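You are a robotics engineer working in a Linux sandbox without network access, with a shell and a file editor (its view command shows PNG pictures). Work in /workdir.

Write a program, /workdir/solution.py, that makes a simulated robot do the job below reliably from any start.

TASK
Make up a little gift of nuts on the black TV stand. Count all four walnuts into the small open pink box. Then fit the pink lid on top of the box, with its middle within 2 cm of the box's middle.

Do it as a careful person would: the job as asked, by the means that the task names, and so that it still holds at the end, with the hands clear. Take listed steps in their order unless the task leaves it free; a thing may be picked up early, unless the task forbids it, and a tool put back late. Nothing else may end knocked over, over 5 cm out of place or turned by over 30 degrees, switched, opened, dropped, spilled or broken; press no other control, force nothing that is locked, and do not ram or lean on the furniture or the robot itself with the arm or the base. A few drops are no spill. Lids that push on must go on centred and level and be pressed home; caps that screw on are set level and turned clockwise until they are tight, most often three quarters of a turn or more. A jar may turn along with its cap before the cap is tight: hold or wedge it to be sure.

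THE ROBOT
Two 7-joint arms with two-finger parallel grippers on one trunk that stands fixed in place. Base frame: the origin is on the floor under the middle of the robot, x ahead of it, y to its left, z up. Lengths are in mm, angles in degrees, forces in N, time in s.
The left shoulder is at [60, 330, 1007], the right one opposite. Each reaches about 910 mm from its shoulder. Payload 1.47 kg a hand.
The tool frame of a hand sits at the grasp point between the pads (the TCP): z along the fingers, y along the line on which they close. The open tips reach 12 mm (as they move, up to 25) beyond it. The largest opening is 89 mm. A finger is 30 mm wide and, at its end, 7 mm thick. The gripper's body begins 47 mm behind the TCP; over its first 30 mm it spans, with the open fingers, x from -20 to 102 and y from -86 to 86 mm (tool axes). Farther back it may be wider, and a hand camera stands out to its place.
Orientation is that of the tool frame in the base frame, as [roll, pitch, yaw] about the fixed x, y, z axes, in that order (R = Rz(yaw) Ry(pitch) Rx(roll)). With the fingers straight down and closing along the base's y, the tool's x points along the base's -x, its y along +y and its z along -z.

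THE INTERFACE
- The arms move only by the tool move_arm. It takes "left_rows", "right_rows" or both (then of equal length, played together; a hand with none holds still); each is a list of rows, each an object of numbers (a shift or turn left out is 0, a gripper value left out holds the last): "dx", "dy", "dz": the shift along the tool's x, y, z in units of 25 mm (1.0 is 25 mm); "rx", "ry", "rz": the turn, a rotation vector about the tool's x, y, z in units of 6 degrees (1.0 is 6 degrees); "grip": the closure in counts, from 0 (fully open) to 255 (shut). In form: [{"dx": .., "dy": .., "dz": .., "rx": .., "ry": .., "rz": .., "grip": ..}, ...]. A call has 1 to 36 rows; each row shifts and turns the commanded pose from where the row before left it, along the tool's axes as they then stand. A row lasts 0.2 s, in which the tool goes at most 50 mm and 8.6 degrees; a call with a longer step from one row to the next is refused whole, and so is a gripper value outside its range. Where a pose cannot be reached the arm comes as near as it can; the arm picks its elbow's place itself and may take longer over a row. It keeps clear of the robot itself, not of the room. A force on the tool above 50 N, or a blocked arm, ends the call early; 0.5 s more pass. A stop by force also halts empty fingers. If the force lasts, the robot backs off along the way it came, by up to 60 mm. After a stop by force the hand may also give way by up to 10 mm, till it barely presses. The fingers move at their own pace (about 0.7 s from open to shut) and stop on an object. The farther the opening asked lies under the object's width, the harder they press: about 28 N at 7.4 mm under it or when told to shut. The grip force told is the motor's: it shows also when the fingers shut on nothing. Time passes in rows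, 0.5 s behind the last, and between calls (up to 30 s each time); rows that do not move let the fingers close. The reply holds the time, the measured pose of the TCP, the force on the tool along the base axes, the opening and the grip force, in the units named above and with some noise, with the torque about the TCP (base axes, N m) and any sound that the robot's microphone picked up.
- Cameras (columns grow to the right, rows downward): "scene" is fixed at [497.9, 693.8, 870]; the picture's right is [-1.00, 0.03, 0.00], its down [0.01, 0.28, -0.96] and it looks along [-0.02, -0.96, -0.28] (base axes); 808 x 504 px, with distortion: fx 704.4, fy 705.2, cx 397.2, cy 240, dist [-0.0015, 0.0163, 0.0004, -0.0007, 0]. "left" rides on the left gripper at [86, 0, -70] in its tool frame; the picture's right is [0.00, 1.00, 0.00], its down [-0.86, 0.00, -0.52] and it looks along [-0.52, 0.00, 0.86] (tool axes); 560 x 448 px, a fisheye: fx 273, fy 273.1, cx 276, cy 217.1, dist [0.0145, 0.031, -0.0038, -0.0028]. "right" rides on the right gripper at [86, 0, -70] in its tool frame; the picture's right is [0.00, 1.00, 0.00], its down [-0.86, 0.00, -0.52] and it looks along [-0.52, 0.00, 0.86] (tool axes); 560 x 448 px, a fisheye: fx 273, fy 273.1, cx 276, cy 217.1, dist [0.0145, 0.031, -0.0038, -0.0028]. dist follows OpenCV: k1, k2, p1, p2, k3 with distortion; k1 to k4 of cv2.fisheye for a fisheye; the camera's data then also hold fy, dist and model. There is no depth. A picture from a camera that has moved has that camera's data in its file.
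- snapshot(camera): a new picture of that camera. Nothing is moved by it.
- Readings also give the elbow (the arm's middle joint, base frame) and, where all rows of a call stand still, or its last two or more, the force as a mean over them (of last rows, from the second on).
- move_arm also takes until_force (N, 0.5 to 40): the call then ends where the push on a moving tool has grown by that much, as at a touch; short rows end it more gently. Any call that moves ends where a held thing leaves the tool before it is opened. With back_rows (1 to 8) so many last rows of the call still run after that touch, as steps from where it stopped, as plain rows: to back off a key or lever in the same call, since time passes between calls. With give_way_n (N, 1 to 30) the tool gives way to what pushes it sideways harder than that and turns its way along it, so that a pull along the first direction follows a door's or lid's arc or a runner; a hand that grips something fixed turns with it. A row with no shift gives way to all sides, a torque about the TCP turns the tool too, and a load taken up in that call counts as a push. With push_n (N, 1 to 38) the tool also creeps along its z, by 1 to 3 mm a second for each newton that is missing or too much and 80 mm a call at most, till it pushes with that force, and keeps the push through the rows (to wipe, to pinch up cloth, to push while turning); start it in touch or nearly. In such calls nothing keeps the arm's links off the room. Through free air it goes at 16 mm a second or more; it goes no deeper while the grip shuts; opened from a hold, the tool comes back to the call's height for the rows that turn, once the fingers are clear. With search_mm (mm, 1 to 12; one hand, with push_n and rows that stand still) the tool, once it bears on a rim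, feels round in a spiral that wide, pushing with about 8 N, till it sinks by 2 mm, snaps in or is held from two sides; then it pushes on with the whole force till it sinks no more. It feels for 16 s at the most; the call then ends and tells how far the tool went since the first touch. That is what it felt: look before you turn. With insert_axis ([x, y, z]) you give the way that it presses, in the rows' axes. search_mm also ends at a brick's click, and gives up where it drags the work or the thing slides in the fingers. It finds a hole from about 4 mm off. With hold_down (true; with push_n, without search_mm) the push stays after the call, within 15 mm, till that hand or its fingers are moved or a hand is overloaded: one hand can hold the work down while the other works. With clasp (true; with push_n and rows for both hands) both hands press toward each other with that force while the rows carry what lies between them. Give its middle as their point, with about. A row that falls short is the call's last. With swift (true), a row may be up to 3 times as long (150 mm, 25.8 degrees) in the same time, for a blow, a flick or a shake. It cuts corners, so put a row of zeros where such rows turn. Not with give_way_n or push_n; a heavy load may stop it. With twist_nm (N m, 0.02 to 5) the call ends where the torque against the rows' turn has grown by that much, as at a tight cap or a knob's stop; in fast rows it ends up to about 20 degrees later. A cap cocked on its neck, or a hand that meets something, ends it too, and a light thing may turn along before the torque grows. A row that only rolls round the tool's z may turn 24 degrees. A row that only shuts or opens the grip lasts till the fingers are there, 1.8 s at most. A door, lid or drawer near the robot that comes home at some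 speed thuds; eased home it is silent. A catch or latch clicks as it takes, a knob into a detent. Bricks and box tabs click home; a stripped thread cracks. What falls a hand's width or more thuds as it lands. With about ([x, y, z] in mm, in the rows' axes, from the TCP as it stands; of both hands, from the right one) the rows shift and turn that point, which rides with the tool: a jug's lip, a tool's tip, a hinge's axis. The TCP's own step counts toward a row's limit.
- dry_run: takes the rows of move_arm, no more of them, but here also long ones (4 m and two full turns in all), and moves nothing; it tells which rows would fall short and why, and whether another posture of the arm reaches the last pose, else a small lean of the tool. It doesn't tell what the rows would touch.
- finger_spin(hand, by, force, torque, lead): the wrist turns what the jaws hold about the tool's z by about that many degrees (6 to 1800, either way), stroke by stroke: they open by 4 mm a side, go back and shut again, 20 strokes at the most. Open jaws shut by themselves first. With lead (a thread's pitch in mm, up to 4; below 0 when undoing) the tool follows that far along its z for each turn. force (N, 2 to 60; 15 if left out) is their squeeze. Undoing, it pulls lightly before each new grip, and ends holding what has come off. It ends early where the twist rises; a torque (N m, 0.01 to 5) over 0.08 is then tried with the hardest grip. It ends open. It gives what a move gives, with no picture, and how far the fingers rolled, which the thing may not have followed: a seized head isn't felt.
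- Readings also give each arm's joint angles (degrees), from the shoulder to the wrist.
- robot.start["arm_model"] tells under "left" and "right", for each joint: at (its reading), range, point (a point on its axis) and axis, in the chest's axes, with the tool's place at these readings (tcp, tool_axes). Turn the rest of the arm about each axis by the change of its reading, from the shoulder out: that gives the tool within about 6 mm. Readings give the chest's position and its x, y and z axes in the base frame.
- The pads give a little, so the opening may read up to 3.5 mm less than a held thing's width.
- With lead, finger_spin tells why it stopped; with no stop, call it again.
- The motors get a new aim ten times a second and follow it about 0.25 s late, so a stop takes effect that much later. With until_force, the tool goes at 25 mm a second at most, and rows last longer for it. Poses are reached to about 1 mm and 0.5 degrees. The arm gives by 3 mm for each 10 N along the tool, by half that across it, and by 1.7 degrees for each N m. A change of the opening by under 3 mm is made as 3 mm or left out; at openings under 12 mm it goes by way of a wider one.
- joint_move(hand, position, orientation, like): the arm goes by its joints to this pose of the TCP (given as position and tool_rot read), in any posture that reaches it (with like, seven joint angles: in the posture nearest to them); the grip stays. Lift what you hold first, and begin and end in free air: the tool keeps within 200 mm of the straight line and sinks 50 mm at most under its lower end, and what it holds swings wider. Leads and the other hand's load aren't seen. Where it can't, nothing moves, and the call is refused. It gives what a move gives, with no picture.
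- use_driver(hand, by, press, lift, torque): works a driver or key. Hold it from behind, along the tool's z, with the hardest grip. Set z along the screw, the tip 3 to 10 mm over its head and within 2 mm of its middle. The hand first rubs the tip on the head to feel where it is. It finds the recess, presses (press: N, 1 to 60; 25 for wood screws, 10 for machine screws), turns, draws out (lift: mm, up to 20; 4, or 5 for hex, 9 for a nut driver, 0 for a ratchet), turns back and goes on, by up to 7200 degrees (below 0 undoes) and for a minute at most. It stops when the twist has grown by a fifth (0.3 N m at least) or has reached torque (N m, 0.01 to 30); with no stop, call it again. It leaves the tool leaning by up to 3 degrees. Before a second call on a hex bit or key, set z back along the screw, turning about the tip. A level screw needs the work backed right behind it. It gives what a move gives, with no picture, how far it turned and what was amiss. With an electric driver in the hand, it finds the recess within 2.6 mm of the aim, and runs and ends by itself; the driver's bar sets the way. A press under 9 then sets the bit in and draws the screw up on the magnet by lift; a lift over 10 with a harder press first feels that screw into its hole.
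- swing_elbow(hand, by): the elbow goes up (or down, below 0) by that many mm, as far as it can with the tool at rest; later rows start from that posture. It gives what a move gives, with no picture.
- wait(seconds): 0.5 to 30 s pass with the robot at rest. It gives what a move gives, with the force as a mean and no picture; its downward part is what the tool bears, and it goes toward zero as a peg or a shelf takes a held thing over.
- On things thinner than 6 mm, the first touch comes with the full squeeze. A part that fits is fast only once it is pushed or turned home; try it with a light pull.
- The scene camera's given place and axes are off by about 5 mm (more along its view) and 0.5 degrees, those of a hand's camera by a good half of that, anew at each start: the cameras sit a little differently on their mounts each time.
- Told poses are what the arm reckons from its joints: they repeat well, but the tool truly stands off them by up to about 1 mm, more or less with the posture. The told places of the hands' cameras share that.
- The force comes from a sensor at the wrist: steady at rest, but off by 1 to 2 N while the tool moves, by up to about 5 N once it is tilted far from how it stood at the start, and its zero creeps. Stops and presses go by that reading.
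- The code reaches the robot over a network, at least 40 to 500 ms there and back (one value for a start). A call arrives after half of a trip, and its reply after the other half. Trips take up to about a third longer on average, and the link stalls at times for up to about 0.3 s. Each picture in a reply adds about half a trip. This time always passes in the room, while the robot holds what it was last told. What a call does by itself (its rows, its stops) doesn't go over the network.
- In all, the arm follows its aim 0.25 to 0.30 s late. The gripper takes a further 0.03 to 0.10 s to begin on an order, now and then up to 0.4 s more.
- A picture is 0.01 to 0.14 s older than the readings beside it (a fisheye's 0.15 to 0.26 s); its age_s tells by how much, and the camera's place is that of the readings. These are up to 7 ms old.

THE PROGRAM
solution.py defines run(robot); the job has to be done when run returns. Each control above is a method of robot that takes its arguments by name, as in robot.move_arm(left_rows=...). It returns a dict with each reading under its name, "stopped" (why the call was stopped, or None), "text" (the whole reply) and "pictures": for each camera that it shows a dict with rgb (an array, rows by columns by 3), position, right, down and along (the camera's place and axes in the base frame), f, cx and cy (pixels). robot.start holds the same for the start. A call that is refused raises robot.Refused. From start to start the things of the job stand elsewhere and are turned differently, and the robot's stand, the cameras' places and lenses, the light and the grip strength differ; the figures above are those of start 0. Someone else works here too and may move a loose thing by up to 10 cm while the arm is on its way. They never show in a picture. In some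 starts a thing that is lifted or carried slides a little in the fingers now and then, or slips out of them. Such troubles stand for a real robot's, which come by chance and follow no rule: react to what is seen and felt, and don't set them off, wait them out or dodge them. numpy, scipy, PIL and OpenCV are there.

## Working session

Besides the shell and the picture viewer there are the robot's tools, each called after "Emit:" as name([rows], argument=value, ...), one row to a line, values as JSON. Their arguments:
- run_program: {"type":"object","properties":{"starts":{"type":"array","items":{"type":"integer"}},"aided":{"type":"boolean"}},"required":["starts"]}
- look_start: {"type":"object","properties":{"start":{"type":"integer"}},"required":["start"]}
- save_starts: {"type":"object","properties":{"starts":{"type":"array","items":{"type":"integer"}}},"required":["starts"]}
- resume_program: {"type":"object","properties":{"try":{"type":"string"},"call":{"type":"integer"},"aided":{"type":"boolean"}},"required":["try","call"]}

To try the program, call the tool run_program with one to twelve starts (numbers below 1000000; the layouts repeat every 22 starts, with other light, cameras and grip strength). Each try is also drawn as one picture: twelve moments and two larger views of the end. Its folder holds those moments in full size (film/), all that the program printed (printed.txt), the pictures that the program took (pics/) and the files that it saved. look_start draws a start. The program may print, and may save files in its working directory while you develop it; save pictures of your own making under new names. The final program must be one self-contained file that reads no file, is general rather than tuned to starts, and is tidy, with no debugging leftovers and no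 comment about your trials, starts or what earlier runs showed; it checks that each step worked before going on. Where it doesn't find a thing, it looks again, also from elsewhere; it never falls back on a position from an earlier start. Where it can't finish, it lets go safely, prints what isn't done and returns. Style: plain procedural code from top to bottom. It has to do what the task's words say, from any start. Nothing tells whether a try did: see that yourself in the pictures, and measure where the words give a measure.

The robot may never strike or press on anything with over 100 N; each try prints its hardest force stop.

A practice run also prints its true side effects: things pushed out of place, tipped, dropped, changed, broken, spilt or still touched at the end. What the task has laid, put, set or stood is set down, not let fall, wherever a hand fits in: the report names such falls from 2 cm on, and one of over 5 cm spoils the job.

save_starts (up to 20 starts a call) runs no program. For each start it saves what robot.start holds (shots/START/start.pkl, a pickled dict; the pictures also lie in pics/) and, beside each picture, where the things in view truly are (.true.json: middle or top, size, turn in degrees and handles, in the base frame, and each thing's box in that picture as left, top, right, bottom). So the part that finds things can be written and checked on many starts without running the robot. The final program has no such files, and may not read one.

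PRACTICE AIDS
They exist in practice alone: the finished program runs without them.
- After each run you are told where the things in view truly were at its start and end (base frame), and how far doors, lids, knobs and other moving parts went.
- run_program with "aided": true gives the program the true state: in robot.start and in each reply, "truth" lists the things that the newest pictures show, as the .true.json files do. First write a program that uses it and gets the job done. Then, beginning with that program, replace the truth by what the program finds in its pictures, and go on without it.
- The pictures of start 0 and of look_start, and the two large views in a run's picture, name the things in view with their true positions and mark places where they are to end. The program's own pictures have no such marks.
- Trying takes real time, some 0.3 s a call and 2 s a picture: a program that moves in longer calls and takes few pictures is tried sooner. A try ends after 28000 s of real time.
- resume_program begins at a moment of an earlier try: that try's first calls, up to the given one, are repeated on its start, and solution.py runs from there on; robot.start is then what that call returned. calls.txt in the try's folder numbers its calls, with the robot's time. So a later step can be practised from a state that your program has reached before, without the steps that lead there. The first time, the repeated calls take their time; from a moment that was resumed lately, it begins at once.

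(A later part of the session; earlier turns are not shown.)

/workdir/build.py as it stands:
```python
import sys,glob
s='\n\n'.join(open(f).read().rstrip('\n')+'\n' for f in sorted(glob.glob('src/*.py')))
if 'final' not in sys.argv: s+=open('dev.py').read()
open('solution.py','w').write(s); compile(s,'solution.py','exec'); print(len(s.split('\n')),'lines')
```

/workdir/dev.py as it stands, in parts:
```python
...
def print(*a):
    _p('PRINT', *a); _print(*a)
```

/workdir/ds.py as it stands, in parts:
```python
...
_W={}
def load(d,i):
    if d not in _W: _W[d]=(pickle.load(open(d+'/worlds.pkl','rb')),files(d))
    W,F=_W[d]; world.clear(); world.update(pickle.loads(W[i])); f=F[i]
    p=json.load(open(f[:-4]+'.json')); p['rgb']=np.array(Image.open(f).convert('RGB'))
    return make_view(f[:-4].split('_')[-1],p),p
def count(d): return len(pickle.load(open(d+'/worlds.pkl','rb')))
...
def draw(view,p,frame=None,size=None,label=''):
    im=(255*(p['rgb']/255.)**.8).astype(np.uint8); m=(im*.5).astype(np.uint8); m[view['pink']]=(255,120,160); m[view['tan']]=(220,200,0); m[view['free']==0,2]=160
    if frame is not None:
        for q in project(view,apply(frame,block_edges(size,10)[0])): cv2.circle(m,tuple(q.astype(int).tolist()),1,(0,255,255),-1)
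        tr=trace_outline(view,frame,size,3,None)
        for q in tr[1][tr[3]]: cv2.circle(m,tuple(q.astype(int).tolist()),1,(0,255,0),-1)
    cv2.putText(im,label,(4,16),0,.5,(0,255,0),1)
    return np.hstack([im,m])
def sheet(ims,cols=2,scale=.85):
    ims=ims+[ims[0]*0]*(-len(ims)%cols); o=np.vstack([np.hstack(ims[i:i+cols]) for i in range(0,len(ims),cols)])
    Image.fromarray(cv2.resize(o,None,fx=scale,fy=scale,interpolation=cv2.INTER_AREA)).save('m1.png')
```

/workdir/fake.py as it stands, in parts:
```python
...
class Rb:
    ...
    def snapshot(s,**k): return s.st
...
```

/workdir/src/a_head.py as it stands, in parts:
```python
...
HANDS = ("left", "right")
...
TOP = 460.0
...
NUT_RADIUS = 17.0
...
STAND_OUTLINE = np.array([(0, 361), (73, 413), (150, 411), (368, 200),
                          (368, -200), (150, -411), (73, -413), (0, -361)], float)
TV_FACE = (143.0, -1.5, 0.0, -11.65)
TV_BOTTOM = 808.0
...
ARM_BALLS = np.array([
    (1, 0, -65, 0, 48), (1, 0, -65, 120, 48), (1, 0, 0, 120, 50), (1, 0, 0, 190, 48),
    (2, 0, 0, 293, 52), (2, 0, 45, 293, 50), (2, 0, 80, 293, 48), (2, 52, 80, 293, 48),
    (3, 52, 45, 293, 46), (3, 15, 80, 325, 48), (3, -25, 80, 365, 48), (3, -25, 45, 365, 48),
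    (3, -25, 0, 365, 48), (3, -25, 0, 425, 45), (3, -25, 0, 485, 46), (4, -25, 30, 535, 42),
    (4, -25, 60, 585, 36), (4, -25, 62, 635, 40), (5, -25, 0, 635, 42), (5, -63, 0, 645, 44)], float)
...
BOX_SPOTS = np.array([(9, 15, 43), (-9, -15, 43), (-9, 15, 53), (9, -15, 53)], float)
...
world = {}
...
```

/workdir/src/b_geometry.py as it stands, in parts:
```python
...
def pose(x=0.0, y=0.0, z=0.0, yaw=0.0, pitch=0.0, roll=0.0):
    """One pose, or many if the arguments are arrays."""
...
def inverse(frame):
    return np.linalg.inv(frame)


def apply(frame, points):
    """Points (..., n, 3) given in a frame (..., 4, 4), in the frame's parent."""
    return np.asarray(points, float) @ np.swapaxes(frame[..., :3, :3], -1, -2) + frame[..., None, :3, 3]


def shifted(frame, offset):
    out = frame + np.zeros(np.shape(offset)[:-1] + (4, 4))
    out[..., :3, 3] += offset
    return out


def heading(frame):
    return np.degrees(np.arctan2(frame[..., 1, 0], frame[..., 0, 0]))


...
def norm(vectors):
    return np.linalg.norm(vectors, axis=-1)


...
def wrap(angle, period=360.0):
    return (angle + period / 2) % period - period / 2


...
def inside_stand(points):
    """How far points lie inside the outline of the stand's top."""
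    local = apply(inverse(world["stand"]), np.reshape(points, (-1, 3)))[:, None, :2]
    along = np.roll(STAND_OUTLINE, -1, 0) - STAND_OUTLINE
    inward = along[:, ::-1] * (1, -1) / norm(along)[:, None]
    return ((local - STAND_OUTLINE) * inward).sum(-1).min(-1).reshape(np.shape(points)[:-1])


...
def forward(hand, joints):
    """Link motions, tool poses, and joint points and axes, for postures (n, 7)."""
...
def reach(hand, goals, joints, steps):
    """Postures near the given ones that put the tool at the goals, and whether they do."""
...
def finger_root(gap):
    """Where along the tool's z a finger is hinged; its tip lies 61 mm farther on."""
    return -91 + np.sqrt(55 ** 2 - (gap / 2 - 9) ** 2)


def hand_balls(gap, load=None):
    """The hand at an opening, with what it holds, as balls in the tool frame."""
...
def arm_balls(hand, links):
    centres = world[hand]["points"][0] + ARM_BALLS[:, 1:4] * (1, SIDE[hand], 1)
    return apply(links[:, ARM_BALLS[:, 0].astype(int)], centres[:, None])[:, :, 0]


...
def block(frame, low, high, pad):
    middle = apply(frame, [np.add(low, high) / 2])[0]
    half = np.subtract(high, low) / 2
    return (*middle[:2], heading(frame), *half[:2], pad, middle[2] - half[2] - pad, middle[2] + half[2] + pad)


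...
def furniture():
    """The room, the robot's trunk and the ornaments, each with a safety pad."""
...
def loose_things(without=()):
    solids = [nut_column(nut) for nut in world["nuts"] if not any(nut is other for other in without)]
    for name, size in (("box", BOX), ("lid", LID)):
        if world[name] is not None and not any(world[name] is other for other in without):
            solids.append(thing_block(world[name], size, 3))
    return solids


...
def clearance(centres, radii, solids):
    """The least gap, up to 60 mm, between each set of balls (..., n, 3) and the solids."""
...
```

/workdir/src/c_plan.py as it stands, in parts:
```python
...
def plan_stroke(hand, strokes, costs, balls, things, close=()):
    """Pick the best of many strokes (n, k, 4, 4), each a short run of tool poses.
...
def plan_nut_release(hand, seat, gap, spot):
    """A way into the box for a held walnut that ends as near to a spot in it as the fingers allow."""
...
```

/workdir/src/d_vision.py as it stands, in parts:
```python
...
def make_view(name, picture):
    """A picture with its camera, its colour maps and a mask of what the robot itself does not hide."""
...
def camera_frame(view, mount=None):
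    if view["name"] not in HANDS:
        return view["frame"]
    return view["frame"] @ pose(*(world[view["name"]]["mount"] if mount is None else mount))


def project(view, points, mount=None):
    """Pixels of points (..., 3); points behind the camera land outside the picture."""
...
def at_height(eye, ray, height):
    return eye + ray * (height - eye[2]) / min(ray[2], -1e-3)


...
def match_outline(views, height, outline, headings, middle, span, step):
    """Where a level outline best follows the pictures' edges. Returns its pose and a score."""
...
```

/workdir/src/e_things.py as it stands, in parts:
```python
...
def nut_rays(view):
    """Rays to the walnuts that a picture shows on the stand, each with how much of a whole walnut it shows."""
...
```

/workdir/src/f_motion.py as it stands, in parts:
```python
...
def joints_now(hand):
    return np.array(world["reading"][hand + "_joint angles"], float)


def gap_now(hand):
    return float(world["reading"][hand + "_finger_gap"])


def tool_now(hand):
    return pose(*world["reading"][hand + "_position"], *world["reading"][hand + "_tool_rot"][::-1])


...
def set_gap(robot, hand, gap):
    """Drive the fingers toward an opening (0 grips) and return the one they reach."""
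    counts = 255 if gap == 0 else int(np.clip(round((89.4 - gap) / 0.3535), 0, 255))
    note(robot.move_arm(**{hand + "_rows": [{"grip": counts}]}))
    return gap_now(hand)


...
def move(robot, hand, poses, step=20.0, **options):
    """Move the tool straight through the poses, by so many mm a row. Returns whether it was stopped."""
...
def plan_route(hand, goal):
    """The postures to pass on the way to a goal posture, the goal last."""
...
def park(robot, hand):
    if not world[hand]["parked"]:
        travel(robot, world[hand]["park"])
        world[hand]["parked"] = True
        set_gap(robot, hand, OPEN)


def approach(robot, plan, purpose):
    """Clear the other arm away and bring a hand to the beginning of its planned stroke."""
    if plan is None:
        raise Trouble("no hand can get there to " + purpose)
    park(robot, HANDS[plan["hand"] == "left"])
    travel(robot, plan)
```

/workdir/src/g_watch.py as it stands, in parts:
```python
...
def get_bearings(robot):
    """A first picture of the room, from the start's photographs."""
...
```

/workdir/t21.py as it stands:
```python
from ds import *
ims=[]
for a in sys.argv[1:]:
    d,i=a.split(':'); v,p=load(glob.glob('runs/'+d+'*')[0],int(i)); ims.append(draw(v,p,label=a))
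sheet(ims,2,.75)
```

```bash
cd /workdir && cat > t24.py <<'E'
from ds import *
d='runs/014_start104'
v,p=load(d,11)
hand='left'
print('joints',joints_now(hand), 'stand',world['stand'][:2,3],heading(world['stand']))
seat=np.array([0,0,16.4])
world['nuts']=[n for n in world['nuts'] if norm(n['at'][:2]-(649.9,-84.8))>20]
world[hand]['load']=np.array([(*seat,NUT_RADIUS)])
up=pose(629.7,-60.1,587,130,19.8,179.8)
q,ok=reach(hand,up[None],joints_now(hand)[None],10); print(q,ok)
world['reading']['left_joint angles']=q[0]; world['reading']['left_finger_gap']=35.5
plan=plan_nut_release(hand,seat,35.5,BOX_SPOTS[1]); print(plan['joints'],plan['cost'],plan['poses'][0][:3,3])
r=plan_route(hand,plan['joints']); print(r)
line=np.linspace(q[0],plan['joints'],13)
links,tools,_,_=forward(hand,line)
c=arm_balls(hand,links); hb=hand_balls(35.5,world[hand]['load'])
F=furniture(); 
for k in range(13):
    tv=world['stand']@pose(*TV_FACE)
    print(k,tools[k,:3,3],'arm',[round(float(clearance(c[k],ARM_BALLS[:,4],[s]))) for s in F[:4]],'hand',[round(float(clearance(apply(tools[k],hb[:,:3]),hb[:,3],[s]))) for s in F[:1]+F[7:9]+loose_things()[-2:]])
E
python t24.py; python t21.py 014_start110:3 014_start110:4 014_start110:5 014_start110:2
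```

```text
joints [ 40.1  96.6 -10.7  43.3  33.6  23.4 144.1] stand [ 556.9 -112.2] 20.749999999999996
[[ 40.9  72.7  -7.3  74.5  38.1  16.6 134.8]] [ True]
[ 40.9  72.1 -17.4  80.3  26.4  12.6   8.8] 35.44854007814531 [678.2  54.1 589.4]
[[ 40.9  72.1 -17.4  80.3  26.4  12.6   8.8]]
0 [629.7 -60.1 587. ] arm [60, 60, 60, 60] hand [46, 55, 60, 56, 60]
1 [634.  -50.6 586.2] arm [60, 60, 60, 60] hand [44, 58, 60, 49, 60]
2 [638.3 -41.1 585.7] arm [60, 60, 60, 60] hand [41, 60, 60, 43, 60]
3 [642.6 -31.5 585.3] arm [60, 60, 60, 60] hand [38, 60, 60, 39, 60]
4 [646.8 -22.  585.1] arm [60, 60, 60, 60] hand [35, 60, 60, 29, 60]
5 [650.9 -12.5 585. ] arm [60, 60, 60, 60] hand [32, 60, 60, 18, 60]
6 [655.   -2.9 585.2] arm [60, 60, 60, 60] hand [29, 60, 60, 16, 60]
7 [659.1   6.6 585.5] arm [60, 60, 60, 60] hand [27, 60, 60, 15, 60]
8 [663.   16.1 585.9] arm [60, 60, 60, 60] hand [24, 60, 60, 14, 60]
9 [666.9  25.6 586.6] arm [60, 60, 60, 60] hand [21, 60, 60, 15, 60]
10 [670.8  35.1 587.4] arm [57, 60, 60, 60] hand [18, 60, 60, 16, 60]
11 [674.5  44.6 588.3] arm [55, 60, 60, 60] hand [16, 60, 60, 17, 60]
12 [678.2  54.1 589.4] arm [52, 60, 60, 60] hand [13, 60, 60, 18, 60]
```

View /workdir/m1.png

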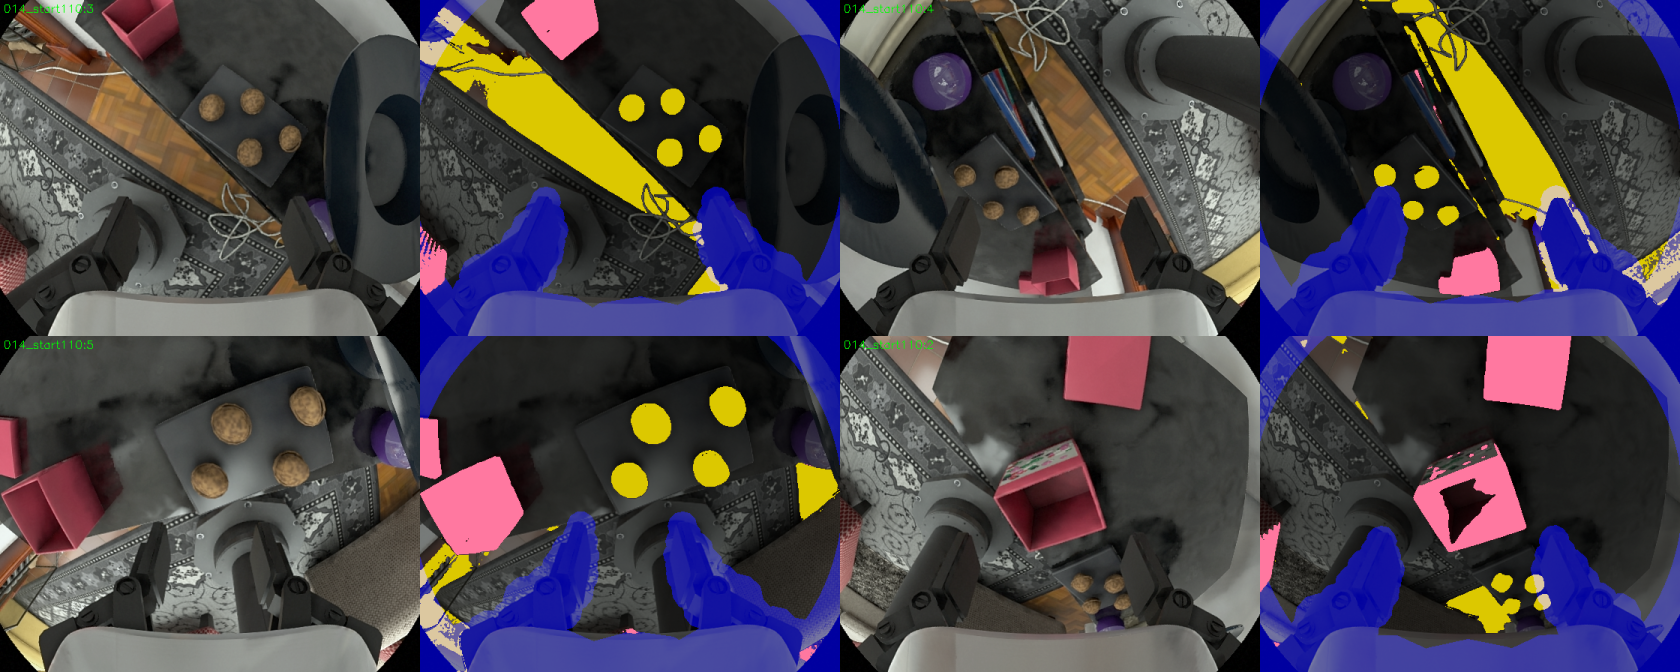

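```bash
cd /workdir && cat > solution.py <<'E'
def run(robot):
    print(robot.start["text"])
    robot.snapshot(camera="scene")
    robot.snapshot(camera="left")
E
cat > t25.py <<'E'
from ds import *
d='runs/014_start110'
v,p=load(d,0)
print(world['stand'][:2,3],heading(world['stand']))
for n in world['nuts']: print(n['at'],apply(inverse(world['stand']),[n['at']]),inside_stand(n['at']),[(s[0],round(s[2],1)) for s in n['sights']])
print(open(d+'/log.txt').read().split('\n')[0][:600])
for i in range(0,6):
    v,p=load(d,i); eye=camera_frame(v)[:3,3]
    print(i,[(at_height(eye,r,487)[:2].round().tolist(),round(f,2)) for r,f in nut_rays(v)])
E
python t25.py
```

```text
[ 417.9 -166.8] -25.500000000000004
[ 429.3 -237.8  487. ] [[ 40.8 -59.2 487. ]] 40.80840922784927 [(array([438. ,  43.3, 923. ]), np.float64(7.6)), (array([ 306.3, -304.6,  846. ]), np.float64(6.9))]
[ 469.  -167.3  487. ] [[ 46.3  21.5 487. ]] 46.28922489238232 [(array([438. ,  43.3, 923. ]), np.float64(7.5)), (array([ 306.3, -304.6,  846. ]), np.float64(7.1))]
[ 499.  -217.1  487. ] [[ 94.9 -10.5 487. ]] 94.86730688239936 [(array([438. ,  43.3, 923. ]), np.float64(7.6)), (array([ 306.3, -304.6,  846. ]), np.float64(7.1))]
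[ 470.3 -284.2  487. ] [[ 97.8 -83.4 487. ]] 97.82765117205747 [(array([438. ,  43.3, 923. ]), np.float64(7.7))]
[ 279.6 -470.8  487. ] [[   6.1 -333.9  487. ]] 6.059636583086103 [(array([ 306.3, -304.6,  846. ]), np.float64(8.7))]
   0.0   = track_nuts [ 429.2 -236.9  487. ]d[-0.8  3.1 -0. ] [ 469.5 -165.4  487. ]d[-0.5  4.6  0. ] [ 499.6 -215.6  487. ]d[-0.4  4.4 -0. ] [ 470.3 -284.2  487. ]d[ 0.3  5.8 -0. ] [ 311.3 -392.2  487. ]d[-158.7 -102.2   -0. ] [ 327.7 -357.6  487. ]d[-102.3 -117.6   -0. ] inbox 0 
0 [([499.0, -212.0], np.float64(1.07)), ([468.0, -167.0], np.float64(1.3))]
1 [([470.0, -165.0], np.float64(1.44)), ([429.0, -237.0], np.float64(1.75)), ([500.0, -215.0], np.float64(1.48)), ([473.0, -274.0], np.float64(0.88))]
2 [([501.0, -220.0], np.float64(1.15)), ([471.0, -169.0], np.float64(1.04)), ([423.0, -245.0], np.float64(1.35)), ([470.0, -288.0], np.float64(1.13))]
3 [([431.0, -239.0], np.float64(1.39)), ([471.0, -169.0], np.float64(1.33)), ([502.0, -219.0], np.float64(1.3)), ([471.0, -289.0], np.float64(1.37))]
4 [([470.0, -290.0], np.float64(1.14)), ([430.0, -239.0], np.float64(1.12)), ([500.0, -219.0], np.float64(1.07)), ([470.0, -170.0], np.float64(1.07))]
5 [([501.0, -219.0], np.float64(1.36)), ([471.0, -289.0], np.float64(1.45)), ([472.0, -169.0], np.float64(1.19)), ([430.0, -240.0], np.float64(1.35))]
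```

Emit:
resume_program(try="014_start104", call=62, aided=true)

```text
start 104: the program ran to its end; ended at 101 s after 2 calls; force stops 0; side effects: walnut is still touched; picture: runs/015_start104/film.png
truly, at the start (base frame, mm): walnut middle [679.0, -155.0, 487.0], turned -135.0 degrees; bead box middle [686.0, 51.0, 498.0], turned -93.0 degrees; walnut middle [615.0, -148.0, 487.0], turned -135.0 degrees; walnut middle [651.0, -85.0, 487.0], turned -135.0 degrees; walnut middle [594.0, -71.0, 487.0], turned -135.0 degrees; bead box lid middle [602.0, 157.0, 468.0], turned -127.0 degrees; pedestal bowl middle [783.0, -235.0, 537.0], turned -69.0 degrees; glass paperweight middle [674.0, -292.0, 491.0], turned -69.0 degrees; old telephone handset middle [764.0, -381.0, 504.0], turned -57.0 degrees; tablet case middle [633.0, -110.0, 466.0], turned -61.0 degrees; slim telephone middle [764.0, -381.0, 475.0], turned -57.0 degrees
truly, at the end (base frame, mm): walnut middle [679.0, -155.0, 487.0], turned -135.0 degrees; bead box middle [686.0, 54.0, 498.0], turned -94.0 degrees; walnut middle [615.0, -148.0, 487.0], turned -135.0 degrees; walnut middle [630.0, -32.0, 566.0], turned -173.0 degrees; walnut middle [700.0, 39.0, 479.0], turned -139.0 degrees; bead box lid middle [602.0, 157.0, 468.0], turned -127.0 degrees; tablet case middle [633.0, -110.0, 466.0], turned -61.0 degrees; pedestal bowl middle [783.0, -235.0, 537.0], turned -69.0 degrees; glass paperweight middle [674.0, -292.0, 491.0], turned -69.0 degrees; book middle [691.0, -163.0, 335.0], turned 23.0 degrees; book middle [691.0, -163.0, 317.0], turned 18.0 degrees; book middle [691.0, -163.0, 297.0], turned 13.0 degrees; old telephone handset middle [764.0, -381.0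, 504.0], turned -57.0 degrees; slim telephone middle [764.0, -381.0, 475.0], turned -57.0 degrees
truly, parts that move: disc tray slides from 0 (shut) to 135 (open) mm: 0 at the start, 0 to 0 on the way, 0 at the end
time_s: 101.2
left_position: [629.6, -28.8, 582.5]
left_tool_rot: [-179.9, 8.7, 92.2]
left_wrist_force: [0.1, -0.1, 0.0]
left_torque: [0.02, 0.0, 0.01]
left_finger_gap: 35.5
left_finger_force: 21.1
left_joint angles: [38.6, 76.2, -12.5, 63.3, 30.8, 39.5, 104.6]
left_elbow: [299.1, 153.9, 1027.0]
right_position: [269.9, -489.7, 919.8]
right_tool_rot: [-180.0, 0.1, -136.2]
right_wrist_force: [0.2, 0.0, 0.0]
right_torque: [-0.01, 0.04, 0.0]
right_finger_gap: 88.8
right_finger_force: 0.1
right_joint angles: [-31.6, -40.5, -5.4, 159.2, -3.9, 61.2, 102.3]
right_elbow: [-71.1, -255.0, 1263.8]
the left wrist leant on something, up to 38 N
chest position: [-0.1, 0.0, 1007.0]
chest axes: [[1.0, 0.0, 0.0], [0.0, 1.0, 0.0], [0.0, 0.0, 1.0]]
hardest press of base, trunk or arm so far: 38 N
stops so far: 1
stopped (left hand): the arm was blocked; the commanded pose is now the measured one
```

```bash
cd /workdir && cat >> t24.py <<'E'
from scipy.spatial.transform import Slerp
A,B=up,plan['poses'][0]
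sl=Slerp([0,1],Rotation.from_matrix([A[:3,:3],B[:3,:3]]))
for t in (.2,.25,.28,.3,.35,.5):
    print(t,A[:3,3]*(1-t)+B[:3,3]*t,sl(t).as_euler('xyz',degrees=True))
qs=np.array([[38.6, 76.2, -12.5, 63.3, 30.8, 39.5, 104.6]])
l,T,_,_=forward(hand,qs); print(T[0,:3,3])
c=np.vstack([arm_balls(hand,l)[0],apply(T[0],hb[:,:3])]); rad=np.r_[ARM_BALLS[:,4],hb[:,3]]
g=[float(clearance(c[i:i+1],rad[i:i+1],F[:1]))+10 for i in range(len(c))]
for i in np.argsort(g)[:4]: print(i,c[i],rad[i],round(g[i],1))
print([ (k,Rotation.from_matrix(tools[k,:3,:3]).as_euler('xyz',degrees=True).round().tolist()) for k in (2,3,4,6)])
E
python t24.py | tail -13; grep -c . runs/014_start104/calls.txt; grep -h "leant\|hardest press" runs/01[34]*/printed.txt | sort | uniq -c | head
```

```text
12 [678.2  54.1 589.4] arm [52, 60, 60, 60] hand [13, 60, 60, 18, 60]
0.2 [639.4 -37.3 587.5] [171.5  13.8 102. ]
0.25 [641.8 -31.5 587.6] [170.   11.7  95.3]
0.28 [643.3 -28.1 587.7] [169.3  10.4  91.4]
0.3 [644.3 -25.8 587.7] [168.8   9.5  88.7]
0.35 [646.7 -20.1 587.8] [167.9   7.2  82.2]
0.5 [654.   -3.  588.2] [166.6  -0.2  63. ]
[629.4 -28.3 582.1]
20 [628.4   8.3 822.3] 46.0 4.7
21 [628.6   2.6 784.7] 42.0 11.5
22 [628.7  -3.4 745.2] 40.0 37.6
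19 [591.3  15.5 815.3] 44.0 42.2
[(2, [170.0, 16.0, 106.0]), (3, [166.0, 13.0, 95.0]), (4, [164.0, 9.0, 84.0]), (6, [162.0, -0.0, 63.0])]
157
```

```bash
cd /workdir && ls runs/015_start104/pics; python - <<'E'
from PIL import Image
import glob
f=sorted(glob.glob('/workdir/runs/015_start104/pics/*scene*.png'))[-1]
Image.open(f).save('/workdir/m1.png')
E
```

```text
079_scene.json
079_scene.png
080_left.json
080_left.png
```

View /workdir/m1.png

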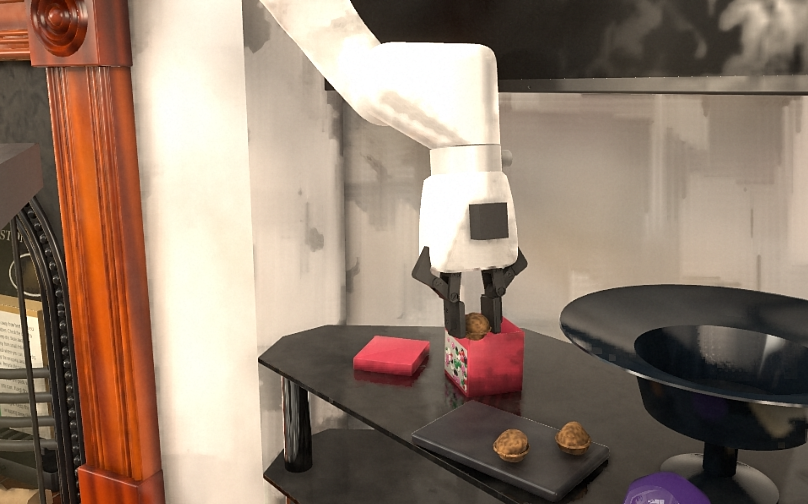

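```bash
cd /workdir && cat > t26.py <<'E'
from ds import *
d='runs/014_start110'
v,p=load(d,0)
ims=[]
for n in ('left','right'):
    p=json.load(open(d+'/pics/000_%s.json'%n)) if glob.glob(d+'/pics/000_%s.json'%n) else None
    if p is None: print(sorted(glob.glob(d+'/pics/*'))[:6]); break
    p['rgb']=np.array(Image.open(d+'/pics/000_%s.png'%n).convert('RGB'))
    v=make_view(n,p); im=draw(v,p,label=n)
    edge=np.vstack([np.linspace(a,b,30) for a,b in zip(STAND_OUTLINE,np.roll(STAND_OUTLINE,-1,0))])
    for q in project(v,apply(world['stand'],np.column_stack([edge,np.full(len(edge),TOP)]))):
        for dx in (0,560): cv2.circle(im,(int(q[0])+dx,int(q[1])),1,(0,255,255),-1)
    ims.append(im)
if ims: sheet(ims,1,1.2)
E
python t26.py
```

```text
(no output)
```

View /workdir/m1.png

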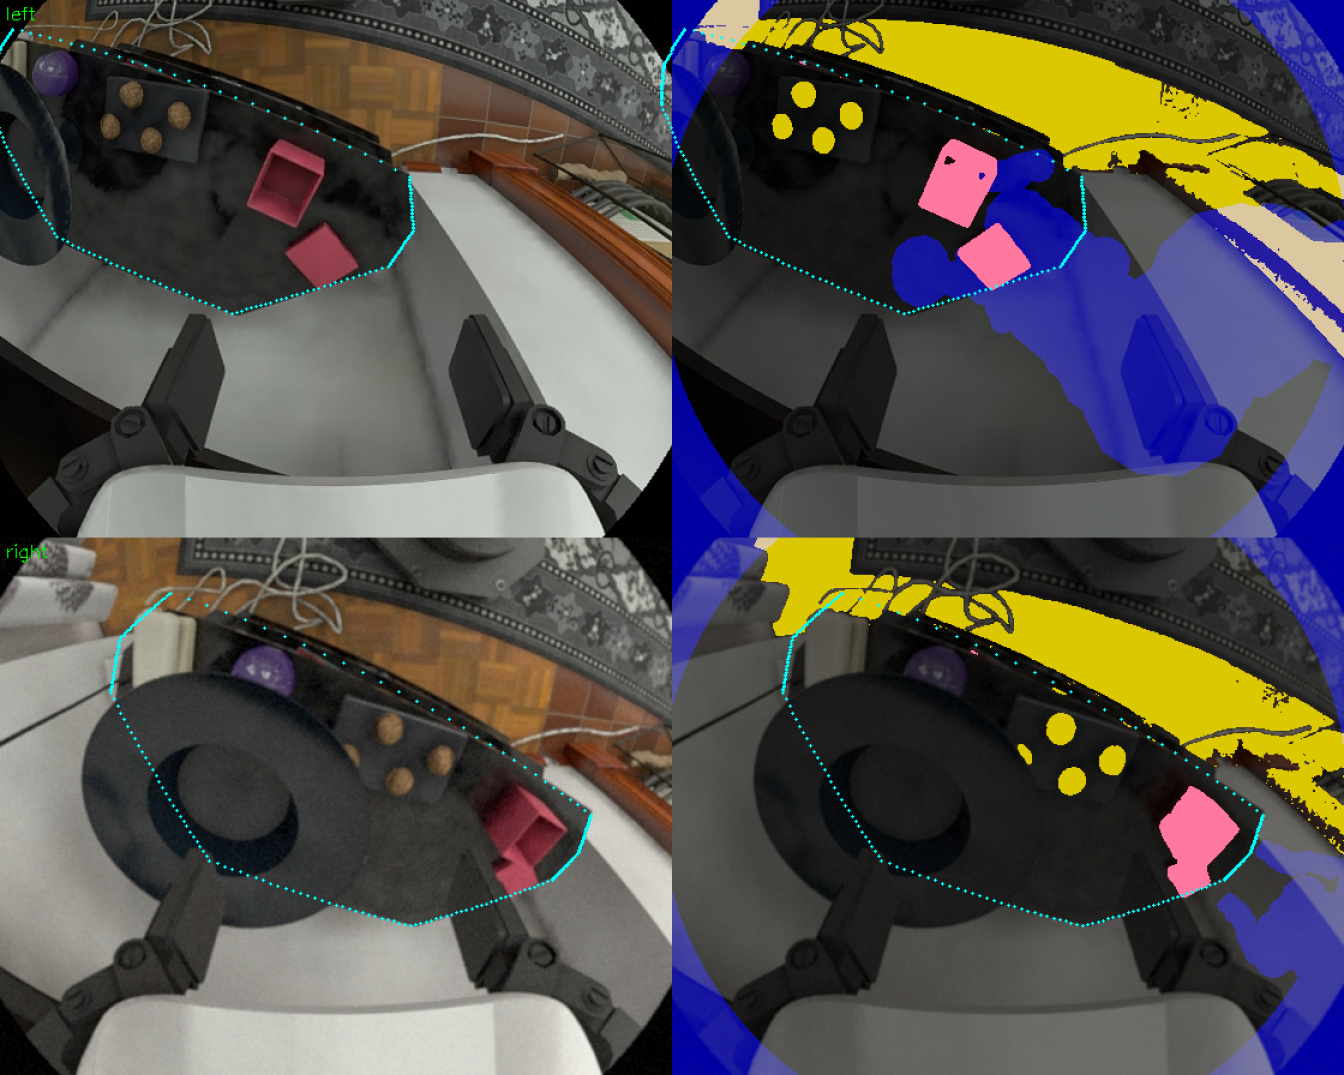

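```bash
cd /workdir && cat > t27.py <<'E'
from ds import *
import re,time
for d in sorted(glob.glob('runs/014_*')+glob.glob('runs/013_*')):
    load(d,4); mount={h:world[h]['mount'] for h in HANDS}
    views=[]
    for i in range(5):
        v,p=load(d,i); views.append(v)
    load(d,5)
    T=None
    for i in range(count(d)):
        w=pickle.loads(_W[d][0][i]); t=[t for t in w['reading'].get('truth',[]) if t['name']=='pedestal bowl']
        if t: T=t[0]; break
    old=world['stand']; middle=np.array([184.,0]); c=old@pose(*middle)
    t0=time.time()
    f,s=match_outline(views,TOP,STAND_OUTLINE-middle,heading(old)+np.arange(-3,3.1,.25),c[:2,3],20,2.0)
    new=f@pose(*-middle)
    tp=pose(*T['centre'][:2],0,T['yaw']+90)
    print(d[5:],'old dh %.1f new dh %.1f'%(wrap(heading(old)-heading(tp)),wrap(heading(new)-heading(tp))),'bowl in old',apply(inverse(old),[T['centre']])[0,:2],'new',apply(inverse(new),[T['centre']])[0,:2],'score %.2f'%s,'%.1fs'%(time.time()-t0))
E
sed -i 's/^_W={}/_W={}; __all__=None; del __all__/' ds.py; sed -i 's/^from ds import \*/from ds import *\nfrom ds import _W/' t27.py; python t27.py
```

```text
013_start10 old dh 0.2 new dh 0.2 bowl in old [ 160.8 -198.1] new [ 157.2 -199.7] score 1.00 0.5s
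013_start12 old dh 0.2 new dh -0.2 bowl in old [ 161.  -191.7] new [ 159.8 -199.4] score 1.63 0.5s
013_start13 old dh -0.5 new dh 0.0 bowl in old [ 164.6 -194.5] new [ 158.5 -194.8] score 1.42 0.5s
013_start14 old dh -0.5 new dh 0.5 bowl in old [ 167.5 -195.6] new [ 156.3 -198.7] score 1.23 0.5s
013_start15 old dh -0.2 new dh 0.0 bowl in old [ 164.7 -203.4] new [ 160.1 -201.8] score 1.05 0.4s
013_start16 old dh 0.0 new dh 0.0 bowl in old [ 166.6 -190.4] new [ 159.3 -198.3] score 1.26 0.4s
013_start17 old dh 0.0 new dh 0.0 bowl in old [ 163.6 -201. ] new [ 158.  -198.9] score 1.34 0.5s
013_start18 old dh 0.2 new dh -0.2 bowl in old [ 161.2 -199.3] new [ 159.2 -198.1] score 1.43 0.5s
013_start19 old dh -0.2 new dh 0.0 bowl in old [ 161.1 -198.8] new [ 160.2 -198.7] score 1.17 0.4s
013_start20 old dh 0.2 new dh 0.0 bowl in old [ 160.1 -196.7] new [ 158.4 -198. ] score 1.30 0.5s
013_start21 old dh 0.8 new dh 0.2 bowl in old [ 155.  -198.6] new [ 158.6 -198. ] score 1.33 0.4s
013_start4 old dh 0.0 new dh 0.8 bowl in old [ 164.5 -196. ] new [ 156.7 -198. ] score 1.43 0.4s
014_start101 old dh 0.0 new dh 0.0 bowl in old [ 162.3 -201.6] new [ 159.3 -198.3] score 1.56 0.4s
014_start102 old dh 0.5 new dh 0.0 bowl in old [ 160.5 -196. ] new [ 160.4 -195.5] score 1.55 0.4s
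014_start103 old dh 0.0 new dh 0.0 bowl in old [ 161.2 -199. ] new [ 159.3 -198.3] score 0.94 0.4s
014_start104 old dh -0.2 new dh -0.2 bowl in old [ 167.9 -194.9] new [ 162.  -199.1] score 1.28 0.4s
014_start105 old dh -0.2 new dh 0.2 bowl in old [ 165.4 -192.9] new [ 159.7 -197.6] score 1.33 0.4s
014_start106 old dh -0.2 new dh 0.0 bowl in old [ 165.5 -198.3] new [ 158.4 -198. ] score 1.52 0.4s
014_start107 old dh -0.2 new dh 0.2 bowl in old [ 162.4 -189.7] new [ 158.6 -195. ] score 1.13 0.4s
014_start108 old dh 0.0 new dh 0.2 bowl in old [ 160.4 -195.5] new [ 156.9 -196.5] score 1.25 0.4s
014_start109 old dh 0.0 new dh 0.0 bowl in old [ 160.5 -195.5] new [ 160.3 -199.9] score 1.50 0.4s
014_start110 old dh -1.5 new dh 0.2 bowl in old [ 171.4 -198.8] new [ 159.  -198.9] score 1.27 0.5s
014_start111 old dh 0.2 new dh 0.0 bowl in old [ 164.  -200.4] new [ 161.2 -199. ] score 1.32 0.4s
014_start112 old dh -0.2 new dh -0.5 bowl in old [ 163.1 -196.3] new [ 162.5 -200.2] score 1.19 0.5s
```

```bash
cd /workdir && cat > e7.py <<'E'

def run(robot):
    get_bearings(robot)
    bowl = [t for t in robot.start["truth"] if t["name"] == "pedestal bowl"][0]
    S = pose(*bowl["centre"][:2], 0, bowl["yaw"] + 90) @ pose(-159.2, 198.3)
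    tv = S @ pose(*TV_FACE)
    hand = "left"
    def go(T):
        plan = plan_stroke(hand, T, np.zeros(len(T)), hand_balls(gap_now(hand)), loose_things())
        if plan is None: return None
        approach(robot, plan, "x"); return plan
    park(robot, "right")
    set_gap(robot, hand, 10)
    for y, z in ((60, 825), (60, 900), (-120, 825), (200, 825)):
        T = np.stack([(tv @ pose(-70, y, z, 0, 90 + t, 0) @ pose(yaw=r))[None] for t in (0,) for r in (0, 90, 180, 270)])
        plan = go(T)
        if plan is None: print("no plan", y, z); continue
        st = move(robot, hand, [plan["poses"][0] @ pose(z=70)], 2, until_force=2)
        tip = apply(inverse(tv) @ tool_now(hand), [(0, 0, finger_root(10) + 61)])[0]
        print("tip", y, z, st, tip.round(1), world["reading"]["left_wrist_force"])
        move(robot, hand, [plan["poses"][0]], 10)
    for yaw, tilt in ((0, 0), (90, 0), (0, 25)):
        T = (tv @ pose(-90 + 243 * np.sin(np.radians(tilt)), 90, 600 if not tilt else 590) @ pose(pitch=-tilt) @ pose(yaw=yaw, roll=180))[None, None]
        plan = go(T)
        if plan is None: print("no plan", yaw, tilt); continue
        for k in range(40):
            move(robot, hand, [shifted(tool_now(hand), tv[:3, 0] * (20 if k == 0 else 1.5))], 10)
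            txt = [l for l in world["reading"]["text"].split("\n") if "leant" in l]
            if txt: break
        l, T, _, _ = forward(hand, joints_now(hand)[None]); hb = hand_balls(10)
        c = np.vstack([arm_balls(hand, l)[0], apply(tool_now(hand), hb[:, :3])]); rad = np.r_[ARM_BALLS[:, 4], hb[:, 3]]
        g = [float(clearance(c[i:i + 1], rad[i:i + 1], [block(tv, (0, -520, TV_BOTTOM), (600, 620, 1500), 0)])) for i in range(len(c))]
        print("wrist", yaw, tilt, txt, "ball", np.argmin(g), round(min(g), 1), joints_now(hand))
        move(robot, hand, [plan["poses"][0]], 10)
E
python build.py final >/dev/null && cat e7.py >> solution.py
```

```text
(no output)
```

Emit:
run_program(starts=[104,110], aided=true)

```text
start 104: the program ran to its end; ended at 114 s after 91 calls; force stops 0; side effects: none; picture: runs/016_start104/film.png
truly, at the start (base frame, mm): walnut middle [679.0, -155.0, 487.0], turned -135.0 degrees; bead box middle [686.0, 51.0, 498.0], turned -93.0 degrees; walnut middle [615.0, -148.0, 487.0], turned -135.0 degrees; walnut middle [651.0, -85.0, 487.0], turned -135.0 degrees; walnut middle [594.0, -71.0, 487.0], turned -135.0 degrees; bead box lid middle [602.0, 157.0, 468.0], turned -127.0 degrees; pedestal bowl middle [783.0, -235.0, 537.0], turned -69.0 degrees; glass paperweight middle [674.0, -292.0, 491.0], turned -69.0 degrees; old telephone handset middle [764.0, -381.0, 504.0], turned -57.0 degrees; tablet case middle [633.0, -110.0, 466.0], turned -61.0 degrees; slim telephone middle [764.0, -381.0, 475.0], turned -57.0 degrees
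truly, at the end (base frame, mm): walnut middle [679.0, -155.0, 487.0], turned -135.0 degrees; bead box middle [686.0, 51.0, 498.0], turned -93.0 degrees; walnut middle [615.0, -148.0, 487.0], turned -135.0 degrees; walnut middle [651.0, -85.0, 487.0], turned -135.0 degrees; walnut middle [594.0, -71.0, 487.0], turned -135.0 degrees; bead box lid middle [602.0, 157.0, 468.0], turned -127.0 degrees; tablet case middle [633.0, -110.0, 466.0], turned -61.0 degrees; pedestal bowl middle [783.0, -235.0, 537.0], turned -69.0 degrees; book middle [691.0, -163.0, 335.0], turned 23.0 degrees; book middle [691.0, -163.0, 317.0], turned 18.0 degrees; glass paperweight middle [674.0, -292.0, 491.0], turned -69.0 degrees; book middle [691.0, -163.0, 297.0], turned 13.0 degrees; old telephone handset middle [764.0, -381.0, 504.0], turned -57.0 degrees; slim telephone middle [764.0, -381.0, 475.0], turned -57.0 degrees
tip 60 825 True [ -9.   60.1 825. ] [-0.8, -0.1, 0.0]
tip 60 900 True [ -8.9  60.1 900.3] [-1.0, -0.2, -0.2]
tip -120 825 True [  -5.1 -119.2  825.6] [-1.2, -0.2, -0.1]
tip 200 825 True [-11.8 200.  825.4] [-1.0, -0.2, -0.1]
wrist 0 0 ['the left wrist leant on something, up to 16 N'] ball 20 0.3 [32.9 71.2 -7.2 67.9 10.6 41.7 31.8]
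wrist 90 0 ['the left wrist leant on something, up to 37 N'] ball 20 0.3 [ 34.4  71.7  -9.4  67.4  13.7  42.2 120.1]
wrist 0 25 ['the left wrist leant on something, up to 25 N'] ball 20 1.1 [ 38.1  83.8 -21.3  57.3   7.8  22.2  41.3]

start 110: the program ran to its end; ended at 150 s after 117 calls; force stops 0; side effects: none; picture: runs/016_start110/film.png
truly, at the start (base frame, mm): walnut middle [470.0, -290.0, 487.0], turned -180.0 degrees; bead box middle [569.0, -20.0, 498.0], turned 153.0 degrees; walnut middle [430.0, -240.0, 487.0], turned -180.0 degrees; walnut middle [500.0, -220.0, 487.0], turned -180.0 degrees; walnut middle [470.0, -170.0, 487.0], turned -180.0 degrees; bead box lid middle [707.0, 25.0, 468.0], turned 36.0 degrees; pedestal bowl middle [487.0, -420.0, 537.0], turned -114.0 degrees; glass paperweight middle [370.0, -384.0, 491.0], turned -114.0 degrees; tablet case middle [470.0, -226.0, 466.0], turned -106.0 degrees; old telephone handset middle [371.0, -510.0, 504.0], turned -102.0 degrees; slim telephone middle [371.0, -510.0, 475.0], turned -102.0 degrees; book middle [473.0, -304.0, 335.0], turned -22.0 degrees
truly, at the end (base frame, mm): walnut middle [470.0, -290.0, 487.0], turned -180.0 degrees; bead box middle [569.0, -20.0, 498.0], turned 153.0 degrees; walnut middle [430.0, -240.0, 487.0], turned -180.0 degrees; walnut middle [500.0, -220.0, 487.0], turned -180.0 degrees; walnut middle [470.0, -170.0, 487.0], turned -180.0 degrees; bead box lid middle [707.0, 25.0, 468.0], turned 36.0 degrees; tablet case middle [470.0, -226.0, 466.0], turned -106.0 degrees; pedestal bowl middle [487.0, -420.0, 537.0], turned -114.0 degrees; book middle [473.0, -304.0, 335.0], turned -22.0 degrees; book middle [473.0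, -304.0, 317.0], turned -27.0 degrees; glass paperweight middle [370.0, -384.0, 491.0], turned -114.0 degrees; book middle [473.0, -304.0, 297.0], turned -32.0 degrees; old telephone handset middle [371.0, -510.0, 504.0], turned -102.0 degrees; slim telephone middle [371.0, -510.0, 475.0], turned -102.0 degrees
solution.py:1154: UserWarning: Gimbal lock detected. Setting third angle to zero since it is not possible to uniquely determine all angles.
  travel(robot, plan)
tip 60 825 True [ -8.6  60.1 825.2] [1.1, -1.1, 0.1]
tip 60 900 True [ -8.6  60.6 899.7] [1.1, -1.2, 0.0]
tip -120 825 True [  -4.9 -119.8  824.4] [1.3, -1.3, -0.3]
tip 200 825 True [-11.7 200.3 825. ] [1.5, -1.5, -0.2]
wrist 0 0 ['the left wrist leant on something, up to 40 N'] ball 20 0.3 [42.8 80.7 -0.7 48.4  1.  50.9  6.5]
wrist 90 0 ['the left wrist leant on something, up to 5 N'] ball 20 0.5 [44.3 80.3 -3.7 49.2  4.7 50.5 95. ]
wrist 0 25 [] ball 21 0.9 [42.6 99.6 -3.3 22.6 -0.3 32.8  8.6]
```

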